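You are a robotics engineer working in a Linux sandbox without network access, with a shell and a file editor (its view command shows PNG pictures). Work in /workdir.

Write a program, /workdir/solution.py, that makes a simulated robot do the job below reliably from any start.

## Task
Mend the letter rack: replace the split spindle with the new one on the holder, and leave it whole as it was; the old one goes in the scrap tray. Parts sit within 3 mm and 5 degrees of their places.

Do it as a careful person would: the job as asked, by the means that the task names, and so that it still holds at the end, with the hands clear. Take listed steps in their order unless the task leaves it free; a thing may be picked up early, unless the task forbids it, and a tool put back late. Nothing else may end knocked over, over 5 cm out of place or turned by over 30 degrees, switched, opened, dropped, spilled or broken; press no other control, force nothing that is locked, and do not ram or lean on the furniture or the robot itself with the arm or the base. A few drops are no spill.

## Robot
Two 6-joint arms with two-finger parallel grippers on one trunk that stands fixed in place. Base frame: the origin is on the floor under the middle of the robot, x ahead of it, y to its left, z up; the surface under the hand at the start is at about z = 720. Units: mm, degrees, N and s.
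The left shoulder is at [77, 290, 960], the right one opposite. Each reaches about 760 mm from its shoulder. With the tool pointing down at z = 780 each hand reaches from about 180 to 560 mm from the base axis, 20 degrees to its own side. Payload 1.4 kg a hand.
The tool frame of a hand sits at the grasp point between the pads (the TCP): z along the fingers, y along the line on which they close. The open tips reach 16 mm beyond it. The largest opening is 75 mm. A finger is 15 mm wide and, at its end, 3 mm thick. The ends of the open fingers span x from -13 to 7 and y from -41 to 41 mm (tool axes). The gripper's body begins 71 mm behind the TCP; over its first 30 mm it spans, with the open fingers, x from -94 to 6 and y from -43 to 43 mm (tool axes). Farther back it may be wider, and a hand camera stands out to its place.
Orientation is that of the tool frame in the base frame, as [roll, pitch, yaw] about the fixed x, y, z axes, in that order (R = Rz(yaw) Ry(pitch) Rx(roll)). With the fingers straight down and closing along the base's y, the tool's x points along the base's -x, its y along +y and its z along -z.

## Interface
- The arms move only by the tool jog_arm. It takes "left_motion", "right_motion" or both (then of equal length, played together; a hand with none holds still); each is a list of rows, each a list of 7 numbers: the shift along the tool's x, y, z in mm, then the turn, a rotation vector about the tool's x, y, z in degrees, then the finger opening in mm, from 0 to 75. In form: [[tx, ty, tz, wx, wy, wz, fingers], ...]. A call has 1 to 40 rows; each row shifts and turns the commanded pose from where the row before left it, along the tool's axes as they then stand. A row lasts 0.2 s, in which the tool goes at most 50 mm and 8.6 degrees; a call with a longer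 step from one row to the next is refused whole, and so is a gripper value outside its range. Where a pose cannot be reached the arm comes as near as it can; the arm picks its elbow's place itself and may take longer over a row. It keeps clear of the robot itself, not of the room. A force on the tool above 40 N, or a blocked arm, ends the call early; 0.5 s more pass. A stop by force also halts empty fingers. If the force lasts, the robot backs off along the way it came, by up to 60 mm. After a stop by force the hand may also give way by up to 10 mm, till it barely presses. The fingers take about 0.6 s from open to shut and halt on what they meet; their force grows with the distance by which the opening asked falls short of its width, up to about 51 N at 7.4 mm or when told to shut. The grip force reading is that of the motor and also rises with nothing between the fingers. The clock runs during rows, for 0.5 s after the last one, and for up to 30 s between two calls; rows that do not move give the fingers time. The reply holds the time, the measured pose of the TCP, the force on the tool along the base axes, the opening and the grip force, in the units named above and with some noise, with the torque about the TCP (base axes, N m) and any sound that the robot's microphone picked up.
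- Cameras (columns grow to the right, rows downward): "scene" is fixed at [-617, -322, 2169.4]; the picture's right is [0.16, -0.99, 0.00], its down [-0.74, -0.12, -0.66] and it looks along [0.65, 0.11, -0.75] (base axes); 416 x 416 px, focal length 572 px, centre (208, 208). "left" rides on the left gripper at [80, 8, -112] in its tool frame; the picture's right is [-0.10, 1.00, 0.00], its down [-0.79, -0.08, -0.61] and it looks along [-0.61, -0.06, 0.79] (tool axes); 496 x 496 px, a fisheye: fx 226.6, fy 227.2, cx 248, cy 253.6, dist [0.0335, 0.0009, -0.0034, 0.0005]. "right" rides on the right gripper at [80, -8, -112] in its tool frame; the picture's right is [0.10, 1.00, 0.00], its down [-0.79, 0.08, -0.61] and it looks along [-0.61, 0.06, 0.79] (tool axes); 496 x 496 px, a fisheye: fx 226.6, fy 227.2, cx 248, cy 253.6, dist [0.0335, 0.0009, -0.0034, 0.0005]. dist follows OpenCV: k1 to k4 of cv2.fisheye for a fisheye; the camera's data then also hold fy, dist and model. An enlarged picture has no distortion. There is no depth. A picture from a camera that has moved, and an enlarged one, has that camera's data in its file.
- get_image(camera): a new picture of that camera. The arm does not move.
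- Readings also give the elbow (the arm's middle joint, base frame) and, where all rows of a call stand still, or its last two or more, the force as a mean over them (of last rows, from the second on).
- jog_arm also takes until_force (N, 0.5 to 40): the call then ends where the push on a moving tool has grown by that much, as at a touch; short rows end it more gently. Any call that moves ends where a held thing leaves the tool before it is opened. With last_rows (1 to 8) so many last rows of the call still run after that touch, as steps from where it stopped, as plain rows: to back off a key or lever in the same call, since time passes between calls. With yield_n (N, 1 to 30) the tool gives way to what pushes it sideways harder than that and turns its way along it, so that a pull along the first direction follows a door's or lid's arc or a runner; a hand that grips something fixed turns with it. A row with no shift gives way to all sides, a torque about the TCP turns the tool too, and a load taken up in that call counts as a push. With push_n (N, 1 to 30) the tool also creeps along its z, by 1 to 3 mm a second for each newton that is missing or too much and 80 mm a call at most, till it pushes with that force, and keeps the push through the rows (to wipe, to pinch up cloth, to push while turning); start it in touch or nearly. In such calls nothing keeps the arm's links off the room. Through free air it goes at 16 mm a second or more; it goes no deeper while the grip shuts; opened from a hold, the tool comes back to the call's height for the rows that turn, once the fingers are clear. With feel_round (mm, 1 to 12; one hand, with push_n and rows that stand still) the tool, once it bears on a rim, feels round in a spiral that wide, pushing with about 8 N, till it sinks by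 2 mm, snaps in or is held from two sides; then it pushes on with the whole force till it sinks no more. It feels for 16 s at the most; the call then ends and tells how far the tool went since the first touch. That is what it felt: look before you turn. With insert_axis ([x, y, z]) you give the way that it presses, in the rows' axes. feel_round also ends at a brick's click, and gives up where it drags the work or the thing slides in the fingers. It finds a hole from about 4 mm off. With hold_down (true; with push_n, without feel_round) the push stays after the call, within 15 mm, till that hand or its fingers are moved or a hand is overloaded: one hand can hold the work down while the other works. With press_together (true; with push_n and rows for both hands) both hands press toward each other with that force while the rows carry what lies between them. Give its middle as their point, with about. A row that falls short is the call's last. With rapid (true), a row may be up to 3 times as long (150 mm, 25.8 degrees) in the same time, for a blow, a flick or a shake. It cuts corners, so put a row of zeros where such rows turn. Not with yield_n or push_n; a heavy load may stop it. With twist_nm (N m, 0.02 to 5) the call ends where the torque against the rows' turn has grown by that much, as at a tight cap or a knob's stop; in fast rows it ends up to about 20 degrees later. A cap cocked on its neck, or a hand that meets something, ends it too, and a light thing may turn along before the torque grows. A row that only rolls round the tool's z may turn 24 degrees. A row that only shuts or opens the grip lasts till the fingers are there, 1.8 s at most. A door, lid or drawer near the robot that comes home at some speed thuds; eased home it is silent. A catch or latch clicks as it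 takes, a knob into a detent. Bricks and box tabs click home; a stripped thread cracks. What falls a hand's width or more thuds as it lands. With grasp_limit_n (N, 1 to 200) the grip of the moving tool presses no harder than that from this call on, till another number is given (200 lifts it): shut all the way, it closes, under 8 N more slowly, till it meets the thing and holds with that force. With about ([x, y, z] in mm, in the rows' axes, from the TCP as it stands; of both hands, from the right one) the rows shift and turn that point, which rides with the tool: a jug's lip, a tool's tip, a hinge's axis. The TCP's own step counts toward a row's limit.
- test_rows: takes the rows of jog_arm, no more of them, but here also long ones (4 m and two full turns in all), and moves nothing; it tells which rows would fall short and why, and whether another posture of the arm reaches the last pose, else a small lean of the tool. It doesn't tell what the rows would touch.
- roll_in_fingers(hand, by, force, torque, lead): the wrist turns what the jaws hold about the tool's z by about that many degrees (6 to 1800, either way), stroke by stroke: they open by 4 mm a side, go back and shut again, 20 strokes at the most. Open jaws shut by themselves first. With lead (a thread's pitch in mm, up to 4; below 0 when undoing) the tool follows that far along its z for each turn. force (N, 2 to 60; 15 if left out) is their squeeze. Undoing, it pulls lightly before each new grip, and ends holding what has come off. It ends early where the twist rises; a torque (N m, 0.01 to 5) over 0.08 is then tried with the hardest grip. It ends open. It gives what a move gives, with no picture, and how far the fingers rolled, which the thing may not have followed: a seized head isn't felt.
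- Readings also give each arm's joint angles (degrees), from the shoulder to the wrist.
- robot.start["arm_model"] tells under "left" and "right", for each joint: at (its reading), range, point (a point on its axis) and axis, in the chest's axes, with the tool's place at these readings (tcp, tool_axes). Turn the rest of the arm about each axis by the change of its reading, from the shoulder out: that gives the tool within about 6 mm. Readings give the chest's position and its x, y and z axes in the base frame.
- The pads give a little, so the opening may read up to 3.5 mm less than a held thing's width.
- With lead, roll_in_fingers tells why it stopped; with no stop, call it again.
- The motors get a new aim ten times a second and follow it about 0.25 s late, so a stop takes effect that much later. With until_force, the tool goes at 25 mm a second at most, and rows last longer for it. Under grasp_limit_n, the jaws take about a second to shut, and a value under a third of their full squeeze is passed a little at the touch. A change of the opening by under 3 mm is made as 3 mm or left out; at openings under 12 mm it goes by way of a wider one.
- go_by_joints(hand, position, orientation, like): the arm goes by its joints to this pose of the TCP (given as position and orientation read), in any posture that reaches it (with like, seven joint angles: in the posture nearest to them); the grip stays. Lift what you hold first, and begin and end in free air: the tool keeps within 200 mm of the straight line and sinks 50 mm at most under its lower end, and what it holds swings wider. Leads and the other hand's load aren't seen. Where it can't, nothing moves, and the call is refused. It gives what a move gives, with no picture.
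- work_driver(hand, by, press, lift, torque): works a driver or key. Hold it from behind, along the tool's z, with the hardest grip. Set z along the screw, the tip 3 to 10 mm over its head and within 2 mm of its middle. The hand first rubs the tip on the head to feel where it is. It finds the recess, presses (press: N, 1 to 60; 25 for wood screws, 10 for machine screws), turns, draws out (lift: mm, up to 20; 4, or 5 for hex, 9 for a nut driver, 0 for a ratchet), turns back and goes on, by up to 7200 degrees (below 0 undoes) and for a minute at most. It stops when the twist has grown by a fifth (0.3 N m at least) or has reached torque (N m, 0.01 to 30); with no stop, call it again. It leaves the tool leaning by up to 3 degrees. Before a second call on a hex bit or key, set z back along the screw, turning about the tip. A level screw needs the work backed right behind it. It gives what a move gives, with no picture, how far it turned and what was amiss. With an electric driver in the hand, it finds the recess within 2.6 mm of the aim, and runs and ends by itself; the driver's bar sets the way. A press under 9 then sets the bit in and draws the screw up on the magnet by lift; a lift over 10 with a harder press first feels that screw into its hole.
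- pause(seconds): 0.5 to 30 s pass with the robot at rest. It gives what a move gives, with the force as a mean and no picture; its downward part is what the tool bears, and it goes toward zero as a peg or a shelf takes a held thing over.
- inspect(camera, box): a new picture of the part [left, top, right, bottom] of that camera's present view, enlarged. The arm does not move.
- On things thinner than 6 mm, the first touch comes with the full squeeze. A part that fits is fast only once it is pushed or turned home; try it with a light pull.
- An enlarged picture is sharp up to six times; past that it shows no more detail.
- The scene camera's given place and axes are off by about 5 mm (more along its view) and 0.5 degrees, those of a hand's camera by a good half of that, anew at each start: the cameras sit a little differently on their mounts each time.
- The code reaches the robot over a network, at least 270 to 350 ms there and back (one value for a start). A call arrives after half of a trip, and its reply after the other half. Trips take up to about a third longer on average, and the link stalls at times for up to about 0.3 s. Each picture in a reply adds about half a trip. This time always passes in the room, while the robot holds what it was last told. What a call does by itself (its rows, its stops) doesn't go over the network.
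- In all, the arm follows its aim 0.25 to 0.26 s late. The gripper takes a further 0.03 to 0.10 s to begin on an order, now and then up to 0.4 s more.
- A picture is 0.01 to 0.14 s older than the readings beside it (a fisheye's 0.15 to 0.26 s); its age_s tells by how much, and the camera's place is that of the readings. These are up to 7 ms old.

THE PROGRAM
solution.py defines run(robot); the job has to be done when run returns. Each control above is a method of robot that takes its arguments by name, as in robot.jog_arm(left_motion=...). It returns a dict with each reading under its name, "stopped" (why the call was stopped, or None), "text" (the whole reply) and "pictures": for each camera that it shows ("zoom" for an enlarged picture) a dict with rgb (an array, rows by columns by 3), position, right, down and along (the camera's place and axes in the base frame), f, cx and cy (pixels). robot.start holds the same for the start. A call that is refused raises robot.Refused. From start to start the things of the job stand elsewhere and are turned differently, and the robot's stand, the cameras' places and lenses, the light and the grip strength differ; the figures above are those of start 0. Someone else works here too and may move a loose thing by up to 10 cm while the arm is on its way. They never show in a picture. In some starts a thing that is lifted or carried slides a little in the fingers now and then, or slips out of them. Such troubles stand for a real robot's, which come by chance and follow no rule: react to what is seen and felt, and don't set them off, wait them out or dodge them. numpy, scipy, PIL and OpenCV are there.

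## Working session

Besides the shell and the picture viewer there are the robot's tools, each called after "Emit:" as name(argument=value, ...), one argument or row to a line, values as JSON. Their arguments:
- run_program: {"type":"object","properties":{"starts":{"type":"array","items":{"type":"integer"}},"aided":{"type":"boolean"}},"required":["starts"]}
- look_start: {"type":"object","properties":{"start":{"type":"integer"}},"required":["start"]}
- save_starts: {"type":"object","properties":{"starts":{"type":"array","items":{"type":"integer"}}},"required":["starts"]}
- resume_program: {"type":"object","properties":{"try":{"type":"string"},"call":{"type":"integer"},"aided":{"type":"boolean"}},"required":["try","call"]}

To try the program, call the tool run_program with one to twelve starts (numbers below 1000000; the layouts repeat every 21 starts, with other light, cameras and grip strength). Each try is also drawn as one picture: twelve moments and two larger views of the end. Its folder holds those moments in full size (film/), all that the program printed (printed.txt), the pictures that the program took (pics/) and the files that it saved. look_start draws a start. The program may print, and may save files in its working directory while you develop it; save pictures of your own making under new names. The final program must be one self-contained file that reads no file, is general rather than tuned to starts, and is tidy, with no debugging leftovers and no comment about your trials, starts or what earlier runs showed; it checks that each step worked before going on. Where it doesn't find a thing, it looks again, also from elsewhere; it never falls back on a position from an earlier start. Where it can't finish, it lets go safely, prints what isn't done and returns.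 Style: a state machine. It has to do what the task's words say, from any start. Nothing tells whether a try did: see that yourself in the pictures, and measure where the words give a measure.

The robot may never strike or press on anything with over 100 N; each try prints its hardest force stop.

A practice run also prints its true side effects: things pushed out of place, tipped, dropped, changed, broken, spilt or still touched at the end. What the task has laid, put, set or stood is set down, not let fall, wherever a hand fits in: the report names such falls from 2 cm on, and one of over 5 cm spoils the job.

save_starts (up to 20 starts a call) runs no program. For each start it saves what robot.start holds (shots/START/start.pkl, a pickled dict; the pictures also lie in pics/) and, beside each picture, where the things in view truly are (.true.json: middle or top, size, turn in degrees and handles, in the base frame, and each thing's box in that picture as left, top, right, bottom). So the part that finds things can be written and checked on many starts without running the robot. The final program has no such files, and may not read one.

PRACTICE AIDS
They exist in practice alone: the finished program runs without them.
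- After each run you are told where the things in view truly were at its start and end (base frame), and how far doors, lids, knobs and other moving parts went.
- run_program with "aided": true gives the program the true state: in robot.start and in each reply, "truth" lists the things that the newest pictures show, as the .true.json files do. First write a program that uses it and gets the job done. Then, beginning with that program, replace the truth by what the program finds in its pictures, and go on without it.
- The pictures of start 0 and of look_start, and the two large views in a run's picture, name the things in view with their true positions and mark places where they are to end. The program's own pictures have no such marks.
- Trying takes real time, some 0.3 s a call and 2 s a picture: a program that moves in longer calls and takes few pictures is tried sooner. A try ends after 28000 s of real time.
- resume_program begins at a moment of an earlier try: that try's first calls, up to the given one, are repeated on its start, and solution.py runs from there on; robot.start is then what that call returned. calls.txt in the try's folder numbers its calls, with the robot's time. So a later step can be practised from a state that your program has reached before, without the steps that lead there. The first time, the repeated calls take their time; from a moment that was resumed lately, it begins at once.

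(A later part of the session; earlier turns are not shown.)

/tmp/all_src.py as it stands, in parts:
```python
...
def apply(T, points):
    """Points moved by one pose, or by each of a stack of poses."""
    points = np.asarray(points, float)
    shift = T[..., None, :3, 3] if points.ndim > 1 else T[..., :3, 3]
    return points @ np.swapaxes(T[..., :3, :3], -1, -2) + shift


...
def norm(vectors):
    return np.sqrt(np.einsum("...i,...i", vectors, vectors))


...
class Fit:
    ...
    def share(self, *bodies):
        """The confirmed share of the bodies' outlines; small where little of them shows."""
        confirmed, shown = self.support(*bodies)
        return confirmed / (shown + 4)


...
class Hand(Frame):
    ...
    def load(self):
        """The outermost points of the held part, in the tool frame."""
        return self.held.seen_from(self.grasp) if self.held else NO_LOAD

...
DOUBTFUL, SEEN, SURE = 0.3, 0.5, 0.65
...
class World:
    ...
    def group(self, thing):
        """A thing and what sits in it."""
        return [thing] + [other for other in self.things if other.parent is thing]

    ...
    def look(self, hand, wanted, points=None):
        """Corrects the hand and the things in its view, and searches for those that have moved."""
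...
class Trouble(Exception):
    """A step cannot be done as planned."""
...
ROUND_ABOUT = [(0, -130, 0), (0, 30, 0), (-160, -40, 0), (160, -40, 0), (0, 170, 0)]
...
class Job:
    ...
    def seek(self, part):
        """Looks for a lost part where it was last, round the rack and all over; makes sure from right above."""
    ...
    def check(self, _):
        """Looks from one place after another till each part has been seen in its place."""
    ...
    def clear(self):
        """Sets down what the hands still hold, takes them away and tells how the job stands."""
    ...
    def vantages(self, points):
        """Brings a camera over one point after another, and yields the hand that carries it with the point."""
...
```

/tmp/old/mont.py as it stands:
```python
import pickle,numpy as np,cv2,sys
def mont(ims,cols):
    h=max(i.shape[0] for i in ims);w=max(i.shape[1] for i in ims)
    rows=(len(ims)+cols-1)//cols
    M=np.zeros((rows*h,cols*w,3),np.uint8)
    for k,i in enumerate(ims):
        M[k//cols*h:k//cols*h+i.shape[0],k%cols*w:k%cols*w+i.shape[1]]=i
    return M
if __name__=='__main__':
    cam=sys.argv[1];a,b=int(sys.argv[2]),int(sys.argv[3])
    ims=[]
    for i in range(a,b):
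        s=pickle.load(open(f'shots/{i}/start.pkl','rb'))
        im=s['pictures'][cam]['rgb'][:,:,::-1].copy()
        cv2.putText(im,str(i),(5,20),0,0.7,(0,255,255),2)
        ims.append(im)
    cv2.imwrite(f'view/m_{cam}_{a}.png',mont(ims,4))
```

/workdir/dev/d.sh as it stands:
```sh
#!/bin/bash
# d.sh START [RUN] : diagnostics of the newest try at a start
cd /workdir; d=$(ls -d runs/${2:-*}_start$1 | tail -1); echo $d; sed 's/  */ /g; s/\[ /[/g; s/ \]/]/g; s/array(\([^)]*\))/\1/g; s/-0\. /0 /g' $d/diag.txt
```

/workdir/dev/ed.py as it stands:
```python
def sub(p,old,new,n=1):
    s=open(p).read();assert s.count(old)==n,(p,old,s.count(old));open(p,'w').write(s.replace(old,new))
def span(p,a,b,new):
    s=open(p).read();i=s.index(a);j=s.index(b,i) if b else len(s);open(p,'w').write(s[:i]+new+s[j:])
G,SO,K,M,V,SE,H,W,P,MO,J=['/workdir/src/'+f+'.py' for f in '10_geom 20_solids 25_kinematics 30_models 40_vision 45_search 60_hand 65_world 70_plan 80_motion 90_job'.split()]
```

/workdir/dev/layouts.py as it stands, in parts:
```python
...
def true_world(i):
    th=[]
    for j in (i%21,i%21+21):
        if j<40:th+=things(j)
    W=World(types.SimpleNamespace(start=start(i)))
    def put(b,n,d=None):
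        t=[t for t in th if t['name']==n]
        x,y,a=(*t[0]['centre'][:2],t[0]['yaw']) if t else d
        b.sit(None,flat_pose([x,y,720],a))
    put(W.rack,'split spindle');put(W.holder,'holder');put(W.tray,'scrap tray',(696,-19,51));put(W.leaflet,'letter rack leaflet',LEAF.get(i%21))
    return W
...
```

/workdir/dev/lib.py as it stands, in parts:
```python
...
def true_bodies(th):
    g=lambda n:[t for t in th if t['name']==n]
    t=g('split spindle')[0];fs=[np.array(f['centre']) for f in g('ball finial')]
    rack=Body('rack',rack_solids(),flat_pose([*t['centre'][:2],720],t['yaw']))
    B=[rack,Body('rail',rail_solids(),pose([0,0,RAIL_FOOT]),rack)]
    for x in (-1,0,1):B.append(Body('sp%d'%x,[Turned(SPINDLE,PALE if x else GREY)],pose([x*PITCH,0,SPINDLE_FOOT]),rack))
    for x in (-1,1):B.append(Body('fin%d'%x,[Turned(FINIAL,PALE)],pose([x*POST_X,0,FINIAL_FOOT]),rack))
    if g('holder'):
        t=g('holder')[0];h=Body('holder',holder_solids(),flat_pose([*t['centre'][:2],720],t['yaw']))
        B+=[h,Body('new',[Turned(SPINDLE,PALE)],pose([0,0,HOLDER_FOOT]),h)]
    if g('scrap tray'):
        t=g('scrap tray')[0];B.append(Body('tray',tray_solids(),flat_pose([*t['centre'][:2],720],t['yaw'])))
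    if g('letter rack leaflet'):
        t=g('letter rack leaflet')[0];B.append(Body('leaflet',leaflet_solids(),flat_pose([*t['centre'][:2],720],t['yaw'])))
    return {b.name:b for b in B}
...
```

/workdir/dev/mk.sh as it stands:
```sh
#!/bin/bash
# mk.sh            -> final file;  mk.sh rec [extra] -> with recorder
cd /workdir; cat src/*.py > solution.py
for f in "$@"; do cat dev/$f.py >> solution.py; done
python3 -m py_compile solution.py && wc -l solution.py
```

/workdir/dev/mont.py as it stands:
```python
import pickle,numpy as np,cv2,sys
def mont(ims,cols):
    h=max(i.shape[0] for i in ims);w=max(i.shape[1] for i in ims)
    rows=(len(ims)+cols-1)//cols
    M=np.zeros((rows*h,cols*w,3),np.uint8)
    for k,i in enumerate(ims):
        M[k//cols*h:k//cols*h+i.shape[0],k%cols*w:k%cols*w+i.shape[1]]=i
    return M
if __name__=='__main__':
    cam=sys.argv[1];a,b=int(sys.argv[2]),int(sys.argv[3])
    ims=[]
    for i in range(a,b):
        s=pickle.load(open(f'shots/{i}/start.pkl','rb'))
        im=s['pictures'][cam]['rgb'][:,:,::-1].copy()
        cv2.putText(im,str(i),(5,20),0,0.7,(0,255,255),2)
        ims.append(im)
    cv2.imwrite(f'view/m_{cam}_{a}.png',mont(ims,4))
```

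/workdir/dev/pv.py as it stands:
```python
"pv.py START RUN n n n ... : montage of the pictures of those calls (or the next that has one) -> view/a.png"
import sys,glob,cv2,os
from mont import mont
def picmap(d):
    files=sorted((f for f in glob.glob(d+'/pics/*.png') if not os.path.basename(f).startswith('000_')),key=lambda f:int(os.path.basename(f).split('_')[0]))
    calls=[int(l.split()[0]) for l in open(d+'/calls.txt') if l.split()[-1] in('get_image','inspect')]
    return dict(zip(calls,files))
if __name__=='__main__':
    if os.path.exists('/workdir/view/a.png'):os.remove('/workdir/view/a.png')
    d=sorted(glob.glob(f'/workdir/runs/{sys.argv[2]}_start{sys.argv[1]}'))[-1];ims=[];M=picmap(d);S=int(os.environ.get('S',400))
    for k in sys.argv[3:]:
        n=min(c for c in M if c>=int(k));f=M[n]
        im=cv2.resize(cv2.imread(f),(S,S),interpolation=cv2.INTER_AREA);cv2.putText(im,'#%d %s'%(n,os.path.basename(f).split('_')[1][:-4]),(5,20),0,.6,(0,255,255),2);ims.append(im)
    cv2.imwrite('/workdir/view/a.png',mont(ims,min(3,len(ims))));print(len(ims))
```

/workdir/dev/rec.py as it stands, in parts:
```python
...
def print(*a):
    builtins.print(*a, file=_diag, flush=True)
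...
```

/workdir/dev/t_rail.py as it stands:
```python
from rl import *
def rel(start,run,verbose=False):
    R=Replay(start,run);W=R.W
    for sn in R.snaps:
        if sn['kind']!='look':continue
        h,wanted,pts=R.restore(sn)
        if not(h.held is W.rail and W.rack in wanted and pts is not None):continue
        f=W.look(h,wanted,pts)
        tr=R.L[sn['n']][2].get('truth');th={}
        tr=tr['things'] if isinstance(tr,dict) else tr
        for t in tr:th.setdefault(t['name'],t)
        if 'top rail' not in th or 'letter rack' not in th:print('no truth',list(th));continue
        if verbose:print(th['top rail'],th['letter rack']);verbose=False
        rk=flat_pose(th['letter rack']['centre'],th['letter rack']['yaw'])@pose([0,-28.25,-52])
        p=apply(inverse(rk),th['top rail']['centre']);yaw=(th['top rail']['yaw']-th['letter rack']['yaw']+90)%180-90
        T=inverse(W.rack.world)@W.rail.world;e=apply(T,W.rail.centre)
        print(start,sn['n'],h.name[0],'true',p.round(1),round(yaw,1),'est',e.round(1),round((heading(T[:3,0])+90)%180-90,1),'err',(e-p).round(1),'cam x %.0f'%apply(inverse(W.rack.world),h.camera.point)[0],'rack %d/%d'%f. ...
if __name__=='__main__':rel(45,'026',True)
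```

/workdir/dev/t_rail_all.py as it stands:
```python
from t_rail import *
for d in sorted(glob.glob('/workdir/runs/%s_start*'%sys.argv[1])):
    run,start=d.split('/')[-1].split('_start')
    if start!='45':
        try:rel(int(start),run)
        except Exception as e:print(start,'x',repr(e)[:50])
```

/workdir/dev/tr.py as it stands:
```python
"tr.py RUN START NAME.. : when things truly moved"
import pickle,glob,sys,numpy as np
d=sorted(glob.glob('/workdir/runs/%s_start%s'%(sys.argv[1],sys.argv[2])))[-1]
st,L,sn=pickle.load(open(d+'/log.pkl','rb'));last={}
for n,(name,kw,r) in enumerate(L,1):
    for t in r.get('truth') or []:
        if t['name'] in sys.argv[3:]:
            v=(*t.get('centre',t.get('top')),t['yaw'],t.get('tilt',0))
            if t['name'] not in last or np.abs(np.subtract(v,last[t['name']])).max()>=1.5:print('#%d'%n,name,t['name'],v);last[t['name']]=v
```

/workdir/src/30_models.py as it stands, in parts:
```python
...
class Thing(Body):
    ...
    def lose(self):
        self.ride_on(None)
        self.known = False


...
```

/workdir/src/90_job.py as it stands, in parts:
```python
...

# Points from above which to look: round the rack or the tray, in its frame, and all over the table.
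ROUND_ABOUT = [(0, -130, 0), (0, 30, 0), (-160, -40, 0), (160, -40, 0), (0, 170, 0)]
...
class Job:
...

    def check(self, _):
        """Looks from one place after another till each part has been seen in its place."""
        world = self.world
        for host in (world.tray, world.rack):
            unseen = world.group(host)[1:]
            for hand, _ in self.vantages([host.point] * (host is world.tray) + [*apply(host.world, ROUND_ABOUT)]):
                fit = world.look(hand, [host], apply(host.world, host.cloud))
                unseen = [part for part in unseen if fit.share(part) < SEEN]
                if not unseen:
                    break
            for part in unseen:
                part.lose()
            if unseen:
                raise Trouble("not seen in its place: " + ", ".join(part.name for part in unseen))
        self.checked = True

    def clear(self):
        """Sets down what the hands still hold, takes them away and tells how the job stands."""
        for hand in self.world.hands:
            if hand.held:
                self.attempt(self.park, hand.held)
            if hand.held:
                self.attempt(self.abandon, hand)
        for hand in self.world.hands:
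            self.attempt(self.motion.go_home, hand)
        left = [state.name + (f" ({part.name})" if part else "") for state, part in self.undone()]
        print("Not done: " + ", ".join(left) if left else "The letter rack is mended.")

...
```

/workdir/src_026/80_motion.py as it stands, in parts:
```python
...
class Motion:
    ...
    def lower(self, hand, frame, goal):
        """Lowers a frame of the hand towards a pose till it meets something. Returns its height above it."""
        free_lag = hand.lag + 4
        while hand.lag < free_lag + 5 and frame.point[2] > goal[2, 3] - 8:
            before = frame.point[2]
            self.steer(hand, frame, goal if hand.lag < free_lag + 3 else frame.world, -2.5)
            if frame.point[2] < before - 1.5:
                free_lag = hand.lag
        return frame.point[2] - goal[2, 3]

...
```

```bash
cd /workdir/dev; bash d.sh 47 027 | awk '/#42[0-9]/{f=1} /#47[0-9]/{f=0} f' | cut -c1-260; python3 tr.py 027 47 "top rail" | tail -30 | head -8; S=480 python3 pv.py 47 027 422 426 428 432 446 449
```

```text
 #420 look rz d[0.2 0.4 -0.4] e[0.6 0.4 -0.6 1.8 0.5 0.3] rac1.0 tra0.9 rai0.9 fin0.9 fin0.5 spl0.4 spi0.8
FIT_FINIAL finial
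 transfer finial ('l t34 az18 q6 42 room33', 'grasp', [-4.6, 0. , 22.6], 48)
 #422 travel r t30 az0 q6 -5 room22 [300. -320. 1060.] off [0.2 1. -1.1]
 #423 travel l t34 az18 q6 42 room29 [502. 97. 872.] off [0.1 1.2 1.8]
 #426 locate l finial ('0.89', 122, [521.8, 90.1, 728.4], 144, 82)
 #426 look l d[-1.8 -0.8 1.7] e[-0.7 0.3 -0.5 4.1 0.4 -1.9] rac0.3 tra0.9 new0.6 rai0.9 fin0.6 fin0.9(14) spl0.6 spi0.7
 trouble: the finial has moved
FIT_FINIAL finial
 transfer finial ('l t46 az-35 q6 -10 room44', 'grasp', [-3. , 0. , 23.4], 36)
 #429 travel l t46 az-35 q6 -10 room42 [503. 103. 869.] off [-0.2 0.4 -3.6]
 #430 look l d[-1.4 1.2 -0.7] e[-0.7 0.1 0.1 3.8 0.5 -2.1] rac0.9 tra0.8 new0.8 rai0.5 fin0.3 fin0.8 spl0.7 spi0.7 spi0.9
 #433 look lz d[0.8 2.1 1.1] e[-1. -0.1 0.2 3.7 0.3 -1.9] rac0.8 tra0.8 new0.8 rai0.8 fin0.6 fin0.9 spl0.4 spi0.5 spi0.8
 #434 settle 1 [0.2 0.3 25.2] [-0.2 0 0.1]
 #443 settle 8 [0.7 -0.8 1.4] [-0.3 -0.4 -0.]
 #452 lift None gap 19.2 1:0.3/0.1/13 1:0.7/0.1/10 1:0.8/0.4/7 1:3.8/1.2/3 1:4.6/1.3/1 2:4.6/1.1/-2 4:3.3/0.8/-4 7:1.4/0.7/-4
 #454 look lz d[-0.4 2.3 -1.1] e[-1.3 -0.1 0.6 3.3 0.3 -1.7] rac0.8 tra0.7 new0.8 rai0.9 fin0.7 spl0.0 spi0.5 spi0.8 held 41/55 grip [0.9 -0.3 0.4] [0. 0.1 -0.]
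 #456 travel l t35 az-135 q6 65 room13 [374. 22. 877.] off [3.1 1.7 1.8]
 #457 look l d[2.7 -1.9 0.5] e[-1.3 0. 0.2 2.8 0. -1.8] rac1.0 hol0.8 tra0.8 rai0.8 fin0.7 fin0.7 held 19/25 grip [1.1 -0.4 0.5] [0. 0.2 -0.1]
 #460 look lz d[1.5 1.2 -0.5] e[-1.5 0.1 0.3 2.6 -0.1 -1.9] rac0.9 hol0.8 tra0.9 rai0.7 fin0.7 fin0.7 held 43/57 grip [1.1 -0.4 0.3] [0. 0.2 -0.1]
 #462 settle 2 [0.2 0.4 24.7] [-0.2 0.1 0.1]
#185 jog_arm top rail (435.0, 69.0, 760.0, 149.0, 1)
#186 jog_arm top rail (434.0, 69.0, 757.0, 149.0, 0)
#187 jog_arm top rail (435.0, 69.0, 755.0, 149.0, 0)
#188 jog_arm top rail (435.0, 69.0, 753.0, 149.0, 0)
#189 jog_arm top rail (434.0, 69.0, 750.0, 149.0, 0)
#190 jog_arm top rail (434.0, 70.0, 748.0, 149.0, 0)
#191 jog_arm top rail (434.0, 70.0, 744.0, 149.0, 0)
#192 jog_arm top rail (434.0, 70.0, 741.0, 149.0, 0)
6
```

View /workdir/view/a.png

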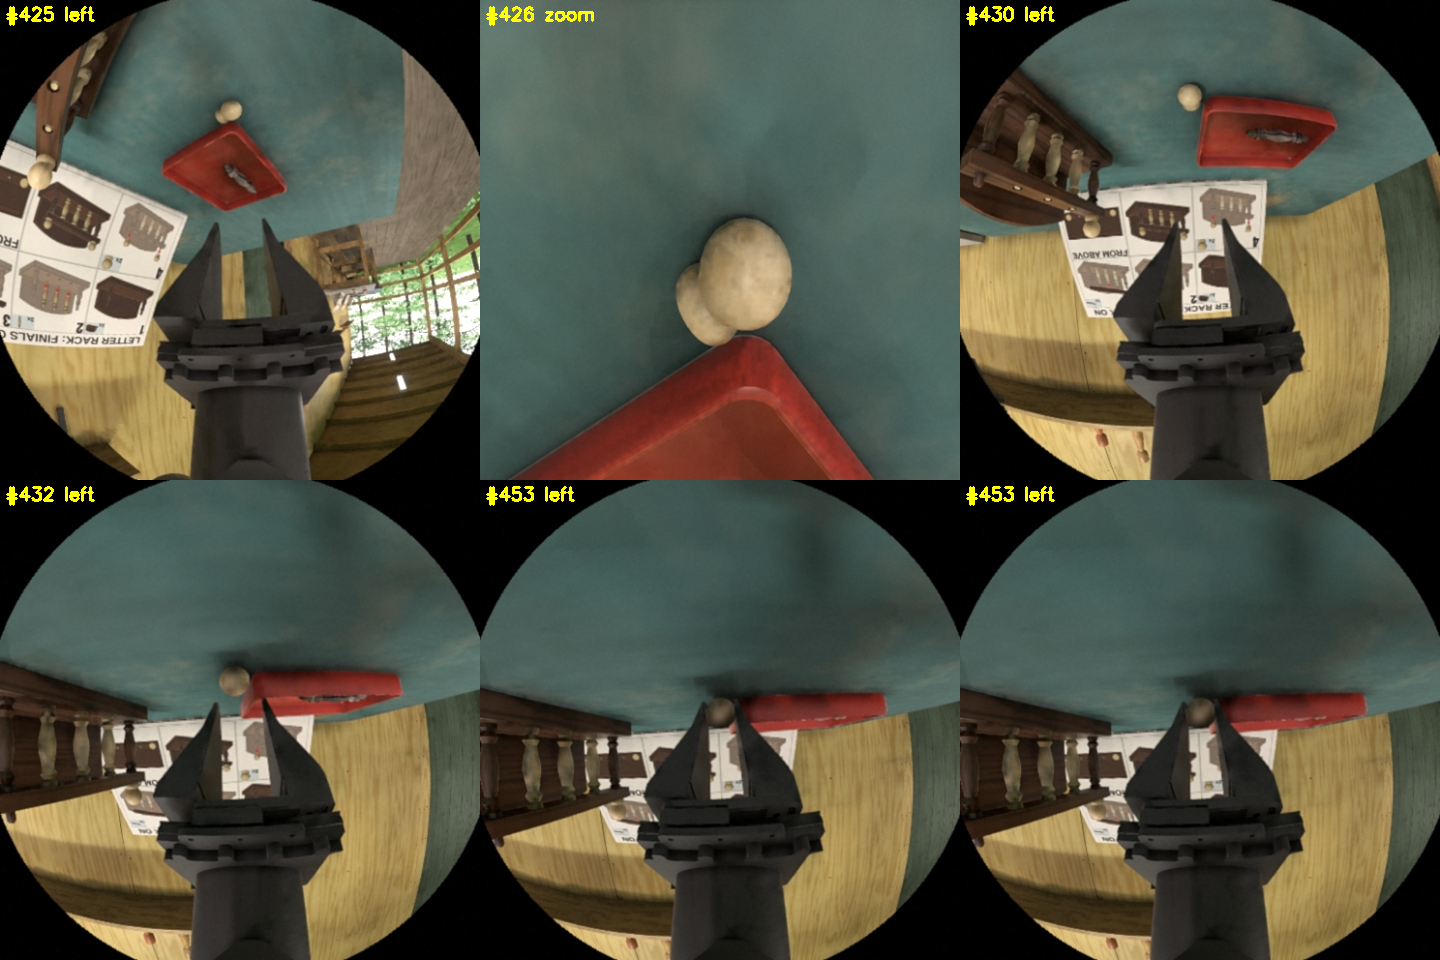

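```bash
cd /workdir/dev; python3 - <<'E'
from ed import *
span(J,"    def check(self, _):","    def clear(self):",'''    def check(self, _):
        """Finds the split spindle anew, and looks at the rack from one place after another till each of its
        parts has been seen in its seat."""
        world, rack = self.world, self.world.rack
        if world.split in world.things:
            world.split.lose()
            self.seek(world.split)
        unseen = world.group(rack)[1:]
        for hand, _ in self.vantages(apply(rack.world, ROUND_ABOUT)):
            fit = world.look(hand, [rack], apply(rack.world, rack.cloud))
            unseen = [part for part in unseen if fit.share(part) < SEEN]
            if not unseen:
                self.checked = True
                return
        for part in unseen:
            part.lose()
        raise Trouble("not seen in its seat: " + ", ".join(part.name for part in unseen))

''')
sub(J,"round the rack or the tray, in its frame,","round the rack, in its frame,")
sub(MO,"free_lag = hand.lag + 4","free_lag = hand.lag + 8")
sub(MO,"                free_lag = hand.lag\n","                free_lag = max(hand.lag, free_lag - 2)\n")
E
sed -i "s/if start!='45':/if 1:/" t_rail_all.py; python3 t_rail_all.py 027 2>&1 | cut -c1-200; for s in 48 51 54 55 57; do bash d.sh $s 027 | awk '/^FIT_RAIL/{f=1} /^FIT_FIN/{f=0} f' | grep "lower\|push\|settle" | tail -n +3 | cut -c1-230; echo; done
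```

```text
46 187 r true [ -0.    1.3 116. ] 0.0 est [ -0.5   0.9 116.1] 0.3 err [-0.5 -0.4  0.1] cam x -77 rack 286/350
46 368 r true [  1.4   1.4 125. ] 0.0 est [  0.8   1.4 124.2] 0.0 err [-0.6 -0.  -0.8] cam x -75 rack 292/347
47 174 l true [ -1.    0.8 116. ] 0.0 est [ -0.1   0.6 115.4] 0.0 err [ 0.9 -0.3 -0.6] cam x 125 rack 348/386
47 340 l true [  1.7   0.1 114. ] 0.0 est [  2.1   0.3 114.2] -0.1 err [0.4 0.1 0.2] cam x 106 rack 351/414
48 184 l true [ -0.   -0.8 115. ] 0.0 est [ -0.5  -0.1 115.6] 0.4 err [-0.5  0.7  0.6] cam x -116 rack 307/417
48 356 l true [  1.   -0.9 122. ] -1.0 est [  0.8  -0.7 122. ] 0.3 err [-0.1  0.2  0. ] cam x -114 rack 317/407
49 188 l true [  0.5   1.3 117. ] 0.0 est [  0.7   1.  117.3] 0.3 err [ 0.2 -0.3  0.3] cam x -129 rack 298/343
49 348 l true [  1.5   0.3 121. ] 0.0 est [  1.3   0.6 121.7] -0.1 err [-0.2  0.3  0.7] cam x -129 rack 307/364
50 202 l true [ -0.6   0.5 115. ] 0.0 est [  0.1   0.7 115.5] 0.1 err [0.7 0.2 0.5] cam x -79 rack 297/310
50 365 l true [  0.8   0.1 123. ] 0.0 est [  1.2  -0.6 123.3] 0.1 err [ 0.5 -0.7  0.3] cam x -80 rack 283/298
51 184 r true [ -0.1   0.9 115. ] 0.0 est [  0.2   0.9 115.9] 0.2 err [0.4 0.  0.9] cam x -75 rack 270/346
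51 350 r true [ -0.2   2.3 123. ] 0.0 est [ -0.2   0.9 123.6] -0.1 err [ 0.  -1.3  0.6] cam x -78 rack 313/347
52 173 r true [  0.7   1.  115. ] 0.0 est [ -0.2   0.5 115.3] -0.2 err [-0.9 -0.5  0.3] cam x 98 rack 254/278
52 351 r true [ -3.5  -0.5 122. ] 0.0 est [ -2.8  -1.  123.1] 0.1 err [ 0.7 -0.5  1.1] cam x 96 rack 275/305
53 191 r true [ -0.7   0.1 116. ] 0.0 est [ -0.1   0.2 116. ] 0.3 err [ 0.6  0.1 -0. ] cam x -74 rack 324/343
53 359 r true [ -0.3   2.3 124. ] 0.0 est [ -0.3   1.5 123.2] 0.3 err [ 0.  -0.8 -0.8] cam x -75 rack 310/337
54 175 l true [  1.1   1.  115. ] 0.0 est [  1.    0.8 115.9] -0.0 err [-0.  -0.2  0.9] cam x -77 rack 256/293
54 342 l true [ -0.7   0.1 122. ] 0.0 est [ -0.8   0.4 121.8] -0.2 err [-0.   0.3 -0.2] cam x -78 rack 237/282
55 174 r true [ -0.5  -0.8 115. ] 0.0 est [  0.1  -0.3 114.9] 0.0 err [ 0.6  0.5 -0.1] cam x 82 rack 335/351
55 335 l true [  0.6   1.1 121. ] 0.0 est [  0.1   0.3 121. ] 0.0 err [-0.5 -0.8  0. ] cam x -197 rack 333/438
56 180 r true [ -0.2   0.1 114. ] 1.0 est [ -0.1  -0.9 114. ] 0.4 err [ 0.2 -1.  -0. ] cam x -81 rack 342/368
56 342 r true [  0.   1. 123.] 0.0 est [  0.2   0.9 122.6] 0.1 err [ 0.2 -0.2 -0.4] cam x -80 rack 334/362
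57 198 l true [ -1.    0.8 114. ] 0.0 est [ -0.3   0.2 114. ] -0.5 err [ 0.7 -0.6  0. ] cam x 133 rack 346/396
57 384 l true [  0.5  -2.6 114. ] 0.0 est [  1.9  -2.7 114.6] -0.0 err [ 1.4 -0.1  0.6] cam x 118 rack 269/384
 #362 settle 4 [0.3 -0.1 37.3] [0.3 -0.4 0.]
 #371 lower 20.6 gap 19.2 36:0.4/0.5/3 33:0.2/0.4/2 31:1.8/0.6/3 28:0.6/0.3/2 26:1.6/0.4/3 22:0.6/0.5/1 21:0.7/0.4/3 21:0.3/0.4/5 -0:0.3/0.1/7
 #372 push l 4 moved [-0.9 -1. -0.5] F [1.6 -0.9 4.3]
 #383 lower 0.2 gap 19.2 20:0.3/0.5/3 20:0.7/0.2/5 20:0.3/0.3/7 16:1.0/0.4/6 12:1.2/0.4/5 5:0.8/0.5/0 2:0.5/0.5/-0 1:0.6/0.5/1 1:0.5/0.7/3 -0:0.6/0.1/5

 #354 settle 2 [-0.3 0.6 38.3] [-0.2 -0.3 0.]
 #364 lower 21.1 gap 19.2 36:0.8/0.5/3 35:1.1/0.5/4 32:0.8/0.5/4 28:1.1/0.4/2 26:0.3/0.4/3 24:1.1/0.3/3 22:0.8/0.4/4 22:1.4/0.4/6 22:0.5/0.4/8 -1:0.2/0.1/10
 #365 push r 4 moved [-0.2 -2.1 -3.2] F [0.5 0.2 1.5]
 #377 lower 0.8 gap 19.2 17:0.8/0.6/2 17:0.9/0.5/4 15:0.2/0.6/5 12:0.8/0.3/4 9:0.7/0.4/3 7:0.2/0.3/4 4:1.1/0.2/3 2:0.7/0.3/4 2:0.5/0.3/6 2:0.3/0.2/8 -1:0.4/0.2/10

 #348 settle 4 [-0.3 0.4 34.3] [0.5 0. -0.1]
 #358 lower 20.6 gap 19.3 34:0.3/0.3/0 34:2.1/0.3/2 30:0.5/0.3/1 29:0.6/0.3/2 25:1.0/0.3/1 24:0.3/0.4/2 22:0.5/0.4/2 21:0.5/0.4/5 21:0.5/0.4/7 -0:0.2/0.1/9
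 #359 push l 4 moved [-0.4 -0.4 -0.1] F [0.8 -1.9 4.6]
 #372 lower -0.4 gap 19.3 21:0.2/0.5/2 20:1.0/0.5/4 17:1.6/0.1/4 13:0.8/0.2/2 10:0.1/0.3/2 8:0.2/0.2/3 6:0.6/0.3/3 4:0.6/0.2/4 1:0.2/0.1/3 -0:0.7/0.1/4 0:1.1/0.1/7 -0:0.5/0.0/9

 #337 settle 0 [0.3 -0.1 37.] [0.3 -0.4 0.]
 #347 lower 18.1 gap 19.0 35:1.4/0.6/2 32:1.2/0.6/2 29:1.0/0.3/1 26:0.9/0.3/1 24:1.0/0.2/2 23:1.5/0.2/3 20:0.9/0.2/2 20:0.5/0.2/4 19:0.3/0.2/6 -0:0.8/0.1/8
 #348 push l 4 moved [-2.3 2.4 -7.5] F [-0.1 -0.6 0.9]
 #356 lower -1.3 gap 19.0 8:2.2/0.4/1 6:1.8/0.5/1 2:1.5/0.7/0 -0:1.0/0.5/1 -1:0.7/0.1/3 -1:0.5/0.1/5 -0:0.4/0.0/7

 #388 settle 2 [0. -0.1 30.8] [0.1 0.2 -0.2]
 #395 lower 20.3 gap 19.2 27:1.9/0.4/-6 27:0.9/0.4/-4 26:1.8/0.3/-3 21:0.3/0.2/-4 21:0.4/0.2/-2 20:0.4/0.2/-1 0:1.5/0.3/2
 #396 push l 4 moved [-2.5 0.7 -11.3] F [0.2 -0.3 0.7]
 #403 lower 0.3 gap 19.2 5:1.6/0.8/-2 4:1.0/0.6/-1 2:0.6/0.6/-0 1:1.2/0.2/2 0:0.8/0.3/4 -0:0.0/0.3/6
```

```bash
cd /workdir; cat > dev/judge.py <<'E'
"judge.py RUN : end state by the newest truth of each aided try"
import pickle,glob,sys,numpy as np
for d in sorted(glob.glob('/workdir/runs/%s_start*'%sys.argv[1]),key=lambda d:int(d.split('start')[1])):
    st,L,sn=pickle.load(open(d+'/log.pkl','rb'));th={}
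    for name,kw,r in L:
        now={}
        for t in r.get('truth') or []:now.setdefault(t['name'],[]).append(t)
        for k,v in now.items():
            if len(v)>=dict([('spindle',3),('ball finial',2)]).get(k,1):th[k]=v
    rk=th['letter rack'][0];a=np.radians(rk['yaw']);R=np.array([[np.cos(a),np.sin(a),0],[-np.sin(a),np.cos(a),0],[0,0,1]])
    loc=lambda t:R@(np.array(t['centre'])-rk['centre'])+[0,28.25,52]
    worst=0;tilt=0
    for k,goals in (('spindle',[(-37,0,48),(0,0,48),(37,0,48)]),('top rail',[(0,0,84)]),('ball finial',[(-74,0,103),(74,0,103)])):
        for g in goals:
            e,t=min((np.linalg.norm(loc(t)-g),t['tilt']) for t in th[k]);worst=max(worst,e);tilt=max(tilt,min(t,180-t))
    sp=th['split spindle'][0];tr=th['scrap tray'][0]
    print(d.split('/')[-1],'worst %.1f tilt %d'%(worst,tilt),'rail tilt',th['top rail'][0]['tilt'],'yaw',(th['top rail'][0]['yaw']-rk['yaw']+180)%360-180,'split',np.subtract(sp['centre'],tr['centre']),'OK' if worst<3 and np.linalg.norm(np.subtract(sp['centre'],tr['centre']))<70 else 'FAILED')
E
python3 dev/judge.py 027; bash dev/mk.sh rec
```

```text
027_start46 worst 1.5 tilt 0 rail tilt 0 yaw 0.0 split [-16. -13.   0.] OK
027_start47 worst 1.0 tilt 0 rail tilt 0 yaw 0.0 split [ 7. 22.  0.] OK
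027_start48 worst 1.1 tilt 0 rail tilt 0 yaw 0.0 split [ 10. -21.   0.] OK
027_start49 worst 0.8 tilt 0 rail tilt 0 yaw -1.0 split [-7. 21.  0.] OK
027_start50 worst 1.0 tilt 0 rail tilt 0 yaw 0.0 split [ 17. -15.   0.] OK
027_start51 worst 1.4 tilt 0 rail tilt 0 yaw 0.0 split [18.  8.  0.] OK
027_start52 worst 0.6 tilt 0 rail tilt 0 yaw 0.0 split [21.  9.  0.] OK
027_start53 worst 0.7 tilt 0 rail tilt 0 yaw 0.0 split [25.  4.  0.] OK
027_start54 worst 0.7 tilt 0 rail tilt 0 yaw 0.0 split [  8. -24.   0.] OK
027_start55 worst 1.1 tilt 0 rail tilt 0 yaw 0.0 split [ 19. -12.   0.] OK
027_start56 worst 0.6 tilt 0 rail tilt 0 yaw 0.0 split [10.  3.  0.] OK
027_start57 worst 0.5 tilt 0 rail tilt 0 yaw 0.0 split [-6.  1.  0.] OK
2224 solution.py
```

Emit:
run_program(
  starts=[58,59,60,61,62,63,64,65,66,67,68,69],
  aided=true,
)

```text
start 58: the program ran to its end; ended at 780 s after 532 calls; force stops 0; side effects: none; picture: runs/028_start58/film.png
truly, at the start (base frame, mm): letter rack middle [489.0, -120.0, 772.0], turned -89.0 degrees; spindle middle [461.0, -83.0, 768.0], turned -89.0 degrees; spindle middle [622.0, -127.0, 772.0], turned -130.0 degrees; spindle middle [462.0, -157.0, 768.0], turned -89.0 degrees; top rail middle [461.0, -120.0, 804.0], turned -89.0 degrees; ball finial middle [460.0, -46.0, 823.0], turned -89.0 degrees; ball finial middle [462.0, -194.0, 823.0], turned -89.0 degrees; split spindle middle [461.0, -120.0, 768.0], turned -89.0 degrees; tray top [558.0, 193.0, 724.0], turned -158.0 degrees; scrap tray middle [558.0, 193.0, 731.0], turned -158.0 degrees; holder middle [622.0, -127.0, 731.0], turned -130.0 degrees
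truly, at the end (base frame, mm): letter rack middle [490.0, -118.0, 772.0], turned -91.0 degrees; spindle middle [463.0, -81.0, 768.0], turned -91.0 degrees; spindle middle [463.0, -118.0, 768.0], turned -166.0 degrees; spindle middle [462.0, -155.0, 768.0], turned -91.0 degrees; top rail middle [463.0, -118.0, 804.0], turned -91.0 degrees; ball finial middle [463.0, -44.0, 823.0], turned -61.0 degrees; ball finial middle [462.0, -192.0, 823.0], turned -90.0 degrees; split spindle middle [579.0, 208.0, 731.0], turned 147.0 degrees; tray top [559.0, 194.0, 724.0], turned -158.0 degrees; scrap tray middle [559.0, 194.0, 731.0], turned -158.0 degrees

start 59: the program ran to its end; ended at 850 s after 532 calls; force stops 0; side effects: none; picture: runs/028_start59/film.png
truly, at the start (base frame, mm): letter rack middle [530.0, 128.0, 772.0], turned -121.0 degrees; spindle middle [525.0, 174.0, 768.0], turned -121.0 degrees; spindle middle [520.0, -218.0, 772.0], turned -169.0 degrees; spindle middle [487.0, 110.0, 768.0], turned -121.0 degrees; top rail middle [506.0, 142.0, 804.0], turned -121.0 degrees; ball finial middle [544.0, 205.0, 823.0], turned -121.0 degrees; ball finial middle [468.0, 78.0, 823.0], turned -121.0 degrees; split spindle middle [506.0, 142.0, 768.0], turned -121.0 degrees; tray top [624.0, -56.0, 724.0], turned 66.0 degrees; holder middle [520.0, -218.0, 731.0], turned -169.0 degrees; scrap tray middle [624.0, -56.0, 731.0], turned 66.0 degrees
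truly, at the end (base frame, mm): letter rack middle [530.0, 127.0, 772.0], turned -121.0 degrees; spindle middle [525.0, 173.0, 768.0], turned -121.0 degrees; spindle middle [506.0, 142.0, 768.0], turned -135.0 degrees; spindle middle [487.0, 109.0, 768.0], turned -121.0 degrees; top rail middle [506.0, 141.0, 804.0], turned -120.0 degrees; ball finial middle [544.0, 205.0, 823.0], turned -76.0 degrees; ball finial middle [468.0, 77.0, 823.0], turned -121.0 degrees; split spindle middle [651.0, -44.0, 731.0], turned -13.0 degrees; tray top [624.0, -56.0, 724.0], turned 66.0 degrees; holder middle [519.0, -220.0, 731.0], turned -169.0 degrees

start 60: the program ran to its end; ended at 819 s after 547 calls; force stops 0; side effects: none; picture: runs/028_start60/film.png
truly, at the start (base frame, mm): letter rack middle [506.0, 172.0, 772.0], turned -98.0 degrees; spindle middle [484.0, 213.0, 768.0], turned -98.0 degrees; spindle middle [649.0, -179.0, 772.0], turned -115.0 degrees; spindle middle [473.0, 140.0, 768.0], turned -98.0 degrees; top rail middle [479.0, 176.0, 804.0], turned -98.0 degrees; ball finial middle [489.0, 250.0, 823.0], turned -98.0 degrees; ball finial middle [468.0, 103.0, 823.0], turned -98.0 degrees; split spindle middle [479.0, 176.0, 768.0], turned -98.0 degrees; tray top [694.0, -27.0, 724.0], turned 51.0 degrees
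truly, at the end (base frame, mm): letter rack middle [507.0, 172.0, 772.0], turned -99.0 degrees; spindle middle [485.0, 213.0, 768.0], turned -99.0 degrees; spindle middle [480.0, 177.0, 768.0], turned -23.0 degrees; spindle middle [474.0, 140.0, 768.0], turned -98.0 degrees; top rail middle [479.0, 177.0, 804.0], turned -99.0 degrees; ball finial middle [491.0, 249.0, 823.0], turned -98.0 degrees; ball finial middle [468.0, 103.0, 823.0], turned -98.0 degrees; split spindle middle [675.0, -43.0, 731.0], turned -128.0 degrees; tray top [695.0, -27.0, 724.0], turned 51.0 degrees

start 61: the program ran to its end; ended at 766 s after 484 calls; force stops 0; side effects: none; picture: runs/028_start61/film.png
truly, at the start (base frame, mm): letter rack middle [438.0, 56.0, 772.0], turned 4.0 degrees; spindle middle [403.0, 26.0, 768.0], turned 4.0 degrees; spindle middle [577.0, -191.0, 772.0], turned -54.0 degrees; spindle middle [477.0, 30.0, 768.0], turned 4.0 degrees; top rail middle [440.0, 28.0, 804.0], turned 4.0 degrees; ball finial middle [366.0, 23.0, 823.0], turned 4.0 degrees; ball finial middle [514.0, 33.0, 823.0], turned 4.0 degrees; split spindle middle [440.0, 28.0, 768.0], turned 4.0 degrees; tray top [318.0, 205.0, 724.0], turned -45.0 degrees; scrap tray middle [318.0, 205.0, 731.0], turned -45.0 degrees; holder middle [577.0, -191.0, 731.0], turned -54.0 degrees; letter rack leaflet middle [698.0, 183.0, 853.0], turned -54.0 degrees
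truly, at the end (base frame, mm): letter rack middle [440.0, 57.0, 772.0], turned 3.0 degrees; spindle middle [404.0, 27.0, 768.0], turned 3.0 degrees; spindle middle [441.0, 29.0, 768.0], turned -42.0 degrees; spindle middle [478.0, 31.0, 768.0], turned 3.0 degrees; top rail middle [442.0, 29.0, 804.0], turned 3.0 degrees; ball finial middle [367.0, 25.0, 823.0], turned 3.0 degrees; ball finial middle [515.0, 33.0, 823.0], turned -131.0 degrees; split spindle middle [330.0, 185.0, 731.0], turned 20.0 degrees; tray top [319.0, 203.0, 724.0], turned -45.0 degrees; scrap tray middle [319.0, 203.0, 731.0], turned -45.0 degrees; holder middle [577.0, -190.0, 731.0], turned -54.0 degrees

start 62: the program ran to its end; ended at 762 s after 498 calls; force stops 0; side effects: none; picture: runs/028_start62/film.png
truly, at the start (base frame, mm): letter rack middle [506.0, 154.0, 772.0], turned -98.0 degrees; spindle middle [484.0, 194.0, 768.0], turned -98.0 degrees; spindle middle [619.0, -71.0, 772.0], turned -79.0 degrees; spindle middle [473.0, 121.0, 768.0], turned -98.0 degrees; top rail middle [478.0, 158.0, 804.0], turned -98.0 degrees; ball finial middle [489.0, 231.0, 823.0], turned -98.0 degrees; ball finial middle [468.0, 85.0, 823.0], turned -98.0 degrees; split spindle middle [478.0, 158.0, 768.0], turned -98.0 degrees; tray top [520.0, 370.0, 724.0], turned -90.0 degrees; holder middle [619.0, -71.0, 731.0], turned -79.0 degrees; scrap tray middle [520.0, 370.0, 731.0], turned -90.0 degrees
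truly, at the end (base frame, mm): letter rack middle [505.0, 154.0, 772.0], turned -98.0 degrees; spindle middle [482.0, 194.0, 768.0], turned -98.0 degrees; spindle middle [477.0, 158.0, 768.0], turned -23.0 degrees; spindle middle [471.0, 121.0, 768.0], turned -101.0 degrees; top rail middle [477.0, 158.0, 804.0], turned -98.0 degrees; ball finial middle [488.0, 231.0, 823.0], turned -98.0 degrees; ball finial middle [466.0, 85.0, 823.0], turned -98.0 degrees; split spindle middle [531.0, 350.0, 731.0], turned 15.0 degrees; tray top [522.0, 369.0, 724.0], turned -90.0 degrees; scrap tray middle [522.0, 369.0, 731.0], turned -90.0 degrees

start 63: the program ran to its end; ended at 697 s after 473 calls; force stops 0; side effects: none; picture: runs/028_start63/film.png
truly, at the start (base frame, mm): letter rack middle [334.0, -5.0, 772.0], turned -102.0 degrees; spindle middle [314.0, 37.0, 768.0], turned -102.0 degrees; spindle middle [369.0, -326.0, 772.0], turned -113.0 degrees; spindle middle [299.0, -36.0, 768.0], turned -102.0 degrees; top rail middle [306.0, 1.0, 804.0], turned -102.0 degrees; ball finial middle [321.0, 73.0, 823.0], turned -102.0 degrees; ball finial middle [291.0, -72.0, 823.0], turned -102.0 degrees; split spindle middle [306.0, 1.0, 768.0], turned -102.0 degrees; tray top [629.0, 106.0, 724.0], turned -135.0 degrees; holder middle [369.0, -326.0, 731.0], turned -113.0 degrees; letter rack leaflet middle [587.0, -391.0, 853.0], turned -127.0 degrees; scrap tray middle [629.0, 106.0, 731.0], turned -135.0 degrees
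truly, at the end (base frame, mm): letter rack middle [334.0, -4.0, 772.0], turned -102.0 degrees; spindle middle [314.0, 38.0, 768.0], turned -102.0 degrees; spindle middle [306.0, 1.0, 768.0], turned 3.0 degrees; spindle middle [299.0, -35.0, 768.0], turned -102.0 degrees; top rail middle [306.0, 2.0, 804.0], turned -102.0 degrees; ball finial middle [321.0, 74.0, 823.0], turned -102.0 degrees; ball finial middle [291.0, -71.0, 823.0], turned -87.0 degrees; split spindle middle [637.0, 129.0, 731.0], turned -42.0 degrees; tray top [630.0, 106.0, 724.0], turned -135.0 degrees; holder middle [370.0, -326.0, 731.0], turned -113.0 degrees; letter rack leaflet middle [587.0, -391.0, 853.0], turned -127.0 degrees

start 64: the program ran to its end; ended at 761 s after 494 calls; force stops 0; side effects: none; picture: runs/028_start64/film.png
truly, at the start (base frame, mm): letter rack middle [546.0, -193.0, 772.0], turned -161.0 degrees; spindle middle [572.0, -155.0, 768.0], turned -161.0 degrees; spindle middle [529.0, -335.0, 772.0], turned -103.0 degrees; spindle middle [502.0, -179.0, 768.0], turned -161.0 degrees; top rail middle [537.0, -167.0, 804.0], turned -161.0 degrees; ball finial middle [607.0, -143.0, 823.0], turned -161.0 degrees; ball finial middle [467.0, -191.0, 823.0], turned -161.0 degrees; split spindle middle [537.0, -167.0, 768.0], turned -161.0 degrees; tray top [471.0, 80.0, 724.0], turned -161.0 degrees; scrap tray middle [471.0, 80.0, 731.0], turned -161.0 degrees; holder middle [529.0, -335.0, 731.0], turned -103.0 degrees
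truly, at the end (base frame, mm): letter rack middle [547.0, -192.0, 772.0], turned -162.0 degrees; spindle middle [573.0, -154.0, 768.0], turned -161.0 degrees; spindle middle [538.0, -165.0, 768.0], turned -117.0 degrees; spindle middle [503.0, -177.0, 768.0], turned -162.0 degrees; top rail middle [539.0, -165.0, 804.0], turned -162.0 degrees; ball finial middle [609.0, -142.0, 823.0], turned 51.0 degrees; ball finial middle [468.0, -189.0, 823.0], turned -161.0 degrees; split spindle middle [472.0, 73.0, 731.0], turned 63.0 degrees; tray top [472.0, 80.0, 724.0], turned -160.0 degrees; holder middle [526.0, -335.0, 731.0], turned -103.0 degrees; scrap tray middle [472.0, 80.0, 731.0], turned -160.0 degrees

start 65: the program ran to its end; ended at 809 s after 509 calls; force stops 0; side effects: none; picture: runs/028_start65/film.png
truly, at the start (base frame, mm): letter rack middle [398.0, -11.0, 772.0], turned -47.0 degrees; spindle middle [353.0, -3.0, 768.0], turned -47.0 degrees; spindle middle [603.0, -70.0, 772.0], turned -6.0 degrees; spindle middle [403.0, -57.0, 768.0], turned -47.0 degrees; top rail middle [378.0, -30.0, 804.0], turned -47.0 degrees; ball finial middle [327.0, 24.0, 823.0], turned -47.0 degrees; ball finial middle [428.0, -84.0, 823.0], turned -47.0 degrees; split spindle middle [378.0, -30.0, 768.0], turned -47.0 degrees; tray top [520.0, 165.0, 724.0], turned -16.0 degrees; scrap tray middle [520.0, 165.0, 731.0], turned -16.0 degrees; holder middle [603.0, -70.0, 731.0], turned -6.0 degrees; letter rack leaflet middle [686.0, 292.0, 853.0], turned -44.0 degrees
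truly, at the end (base frame, mm): letter rack middle [397.0, -8.0, 772.0], turned -47.0 degrees; spindle middle [351.0, -1.0, 768.0], turned -47.0 degrees; spindle middle [377.0, -27.0, 768.0], turned 58.0 degrees; spindle middle [402.0, -54.0, 768.0], turned -47.0 degrees; top rail middle [376.0, -27.0, 804.0], turned -47.0 degrees; ball finial middle [326.0, 27.0, 823.0], turned -92.0 degrees; ball finial middle [427.0, -82.0, 823.0], turned -47.0 degrees; split spindle middle [547.0, 165.0, 731.0], turned 149.0 degrees; tray top [522.0, 166.0, 724.0], turned -16.0 degrees; scrap tray middle [522.0, 166.0, 731.0], turned -16.0 degrees

start 66: the program ran to its end; ended at 780 s after 488 calls; force stops 0; side effects: none; picture: runs/028_start66/film.png
truly, at the start (base frame, mm): letter rack middle [483.0, -5.0, 772.0], turned -78.0 degrees; spindle middle [448.0, 25.0, 768.0], turned -78.0 degrees; spindle middle [596.0, -152.0, 772.0], turned -25.0 degrees; spindle middle [464.0, -47.0, 768.0], turned -78.0 degrees; top rail middle [456.0, -11.0, 804.0], turned -78.0 degrees; ball finial middle [440.0, 61.0, 823.0], turned -78.0 degrees; ball finial middle [471.0, -84.0, 823.0], turned -78.0 degrees; split spindle middle [456.0, -11.0, 768.0], turned -78.0 degrees; tray top [389.0, 205.0, 724.0], turned -45.0 degrees; scrap tray middle [389.0, 205.0, 731.0], turned -45.0 degrees; holder middle [596.0, -152.0, 731.0], turned -25.0 degrees
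truly, at the end (base frame, mm): letter rack middle [484.0, -4.0, 772.0], turned -78.0 degrees; spindle middle [449.0, 26.0, 768.0], turned -78.0 degrees; spindle middle [457.0, -10.0, 768.0], turned -22.0 degrees; spindle middle [464.0, -46.0, 768.0], turned -78.0 degrees; top rail middle [456.0, -10.0, 804.0], turned -78.0 degrees; ball finial middle [441.0, 62.0, 823.0], turned -79.0 degrees; ball finial middle [472.0, -82.0, 823.0], turned -79.0 degrees; split spindle middle [401.0, 185.0, 731.0], turned 20.0 degrees; tray top [390.0, 203.0, 724.0], turned -45.0 degrees; scrap tray middle [390.0, 203.0, 731.0], turned -45.0 degrees

start 67: the program ran to its end; ended at 1232 s after 771 calls; force stops 0; side effects: none; picture: runs/028_start67/film.png
truly, at the start (base frame, mm): letter rack middle [447.0, -95.0, 772.0], turned -48.0 degrees; spindle middle [402.0, -87.0, 768.0], turned -48.0 degrees; spindle middle [660.0, 28.0, 772.0], turned -18.0 degrees; spindle middle [451.0, -142.0, 768.0], turned -48.0 degrees; top rail middle [426.0, -114.0, 804.0], turned -48.0 degrees; ball finial middle [377.0, -59.0, 823.0], turned -48.0 degrees; ball finial middle [476.0, -169.0, 823.0], turned -48.0 degrees; split spindle middle [426.0, -114.0, 768.0], turned -48.0 degrees; tray top [348.0, 181.0, 724.0], turned -161.0 degrees; scrap tray middle [348.0, 181.0, 731.0], turned -161.0 degrees
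truly, at the end (base frame, mm): letter rack middle [447.0, -94.0, 772.0], turned -49.0 degrees; spindle middle [402.0, -84.0, 768.0], turned -51.0 degrees; spindle middle [426.0, -112.0, 768.0], turned -49.0 degrees; spindle middle [450.0, -140.0, 768.0], turned -49.0 degrees; top rail middle [426.0, -111.0, 804.0], turned -49.0 degrees; ball finial middle [378.0, -56.0, 823.0], turned -34.0 degrees; ball finial middle [497.0, -150.0, 748.0], turned 109.0 degrees; split spindle middle [330.0, 167.0, 731.0], turned -61.0 degrees; tray top [348.0, 180.0, 724.0], turned -161.0 degrees; scrap tray middle [348.0, 180.0, 731.0], turned -161.0 degrees

start 68: the program ran to its end; ended at 884 s after 556 calls; force stops 0; side effects: none; picture: runs/028_start68/film.png
truly, at the start (base frame, mm): letter rack middle [427.0, -49.0, 772.0], turned 149.0 degrees; spindle middle [473.0, -44.0, 768.0], turned 149.0 degrees; spindle middle [434.0, -308.0, 772.0], turned -144.0 degrees; spindle middle [410.0, -6.0, 768.0], turned 149.0 degrees; top rail middle [442.0, -25.0, 804.0], turned 149.0 degrees; ball finial middle [505.0, -64.0, 823.0], turned 149.0 degrees; ball finial middle [379.0, 14.0, 823.0], turned 149.0 degrees; split spindle middle [442.0, -25.0, 768.0], turned 149.0 degrees; tray top [629.0, 106.0, 724.0], turned -135.0 degrees; holder middle [434.0, -308.0, 731.0], turned -144.0 degrees
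truly, at the end (base frame, mm): letter rack middle [427.0, -49.0, 772.0], turned 149.0 degrees; spindle middle [473.0, -45.0, 768.0], turned 147.0 degrees; spindle middle [442.0, -25.0, 768.0], turned -76.0 degrees; spindle middle [410.0, -6.0, 768.0], turned 149.0 degrees; top rail middle [441.0, -26.0, 804.0], turned 149.0 degrees; ball finial middle [504.0, -64.0, 823.0], turned 14.0 degrees; ball finial middle [508.0, -27.0, 731.0], turned -104.0 degrees; split spindle middle [643.0, 125.0, 731.0], turned -36.0 degrees; tray top [630.0, 107.0, 724.0], turned -135.0 degrees; holder middle [433.0, -309.0, 731.0], turned -144.0 degrees

start 69: the program ran to its end; ended at 785 s after 501 calls; force stops 0; side effects: none; picture: runs/028_start69/film.png
truly, at the start (base frame, mm): letter rack middle [545.0, 56.0, 772.0], turned -86.0 degrees; spindle middle [515.0, 91.0, 768.0], turned -86.0 degrees; spindle middle [539.0, -253.0, 772.0], turned -67.0 degrees; spindle middle [520.0, 17.0, 768.0], turned -86.0 degrees; top rail middle [517.0, 54.0, 804.0], turned -86.0 degrees; ball finial middle [513.0, 128.0, 823.0], turned -86.0 degrees; ball finial middle [522.0, -20.0, 823.0], turned -86.0 degrees; split spindle middle [517.0, 54.0, 768.0], turned -86.0 degrees; tray top [570.0, 270.0, 724.0], turned -90.0 degrees; scrap tray middle [570.0, 270.0, 731.0], turned -90.0 degrees; holder middle [539.0, -253.0, 731.0], turned -67.0 degrees
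truly, at the end (base frame, mm): letter rack middle [545.0, 55.0, 772.0], turned -87.0 degrees; spindle middle [515.0, 90.0, 768.0], turned -87.0 degrees; spindle middle [517.0, 53.0, 768.0], turned -87.0 degrees; spindle middle [519.0, 16.0, 768.0], turned -87.0 degrees; top rail middle [517.0, 53.0, 804.0], turned -87.0 degrees; ball finial middle [513.0, 127.0, 823.0], turned -102.0 degrees; ball finial middle [521.0, -21.0, 823.0], turned -88.0 degrees; split spindle middle [579.0, 251.0, 731.0], turned 10.0 degrees; tray top [570.0, 270.0, 724.0], turned -90.0 degrees; holder middle [538.0, -253.0, 731.0], turned -67.0 degrees; scrap tray middle [570.0, 270.0, 731.0], turned -90.0 degrees
```

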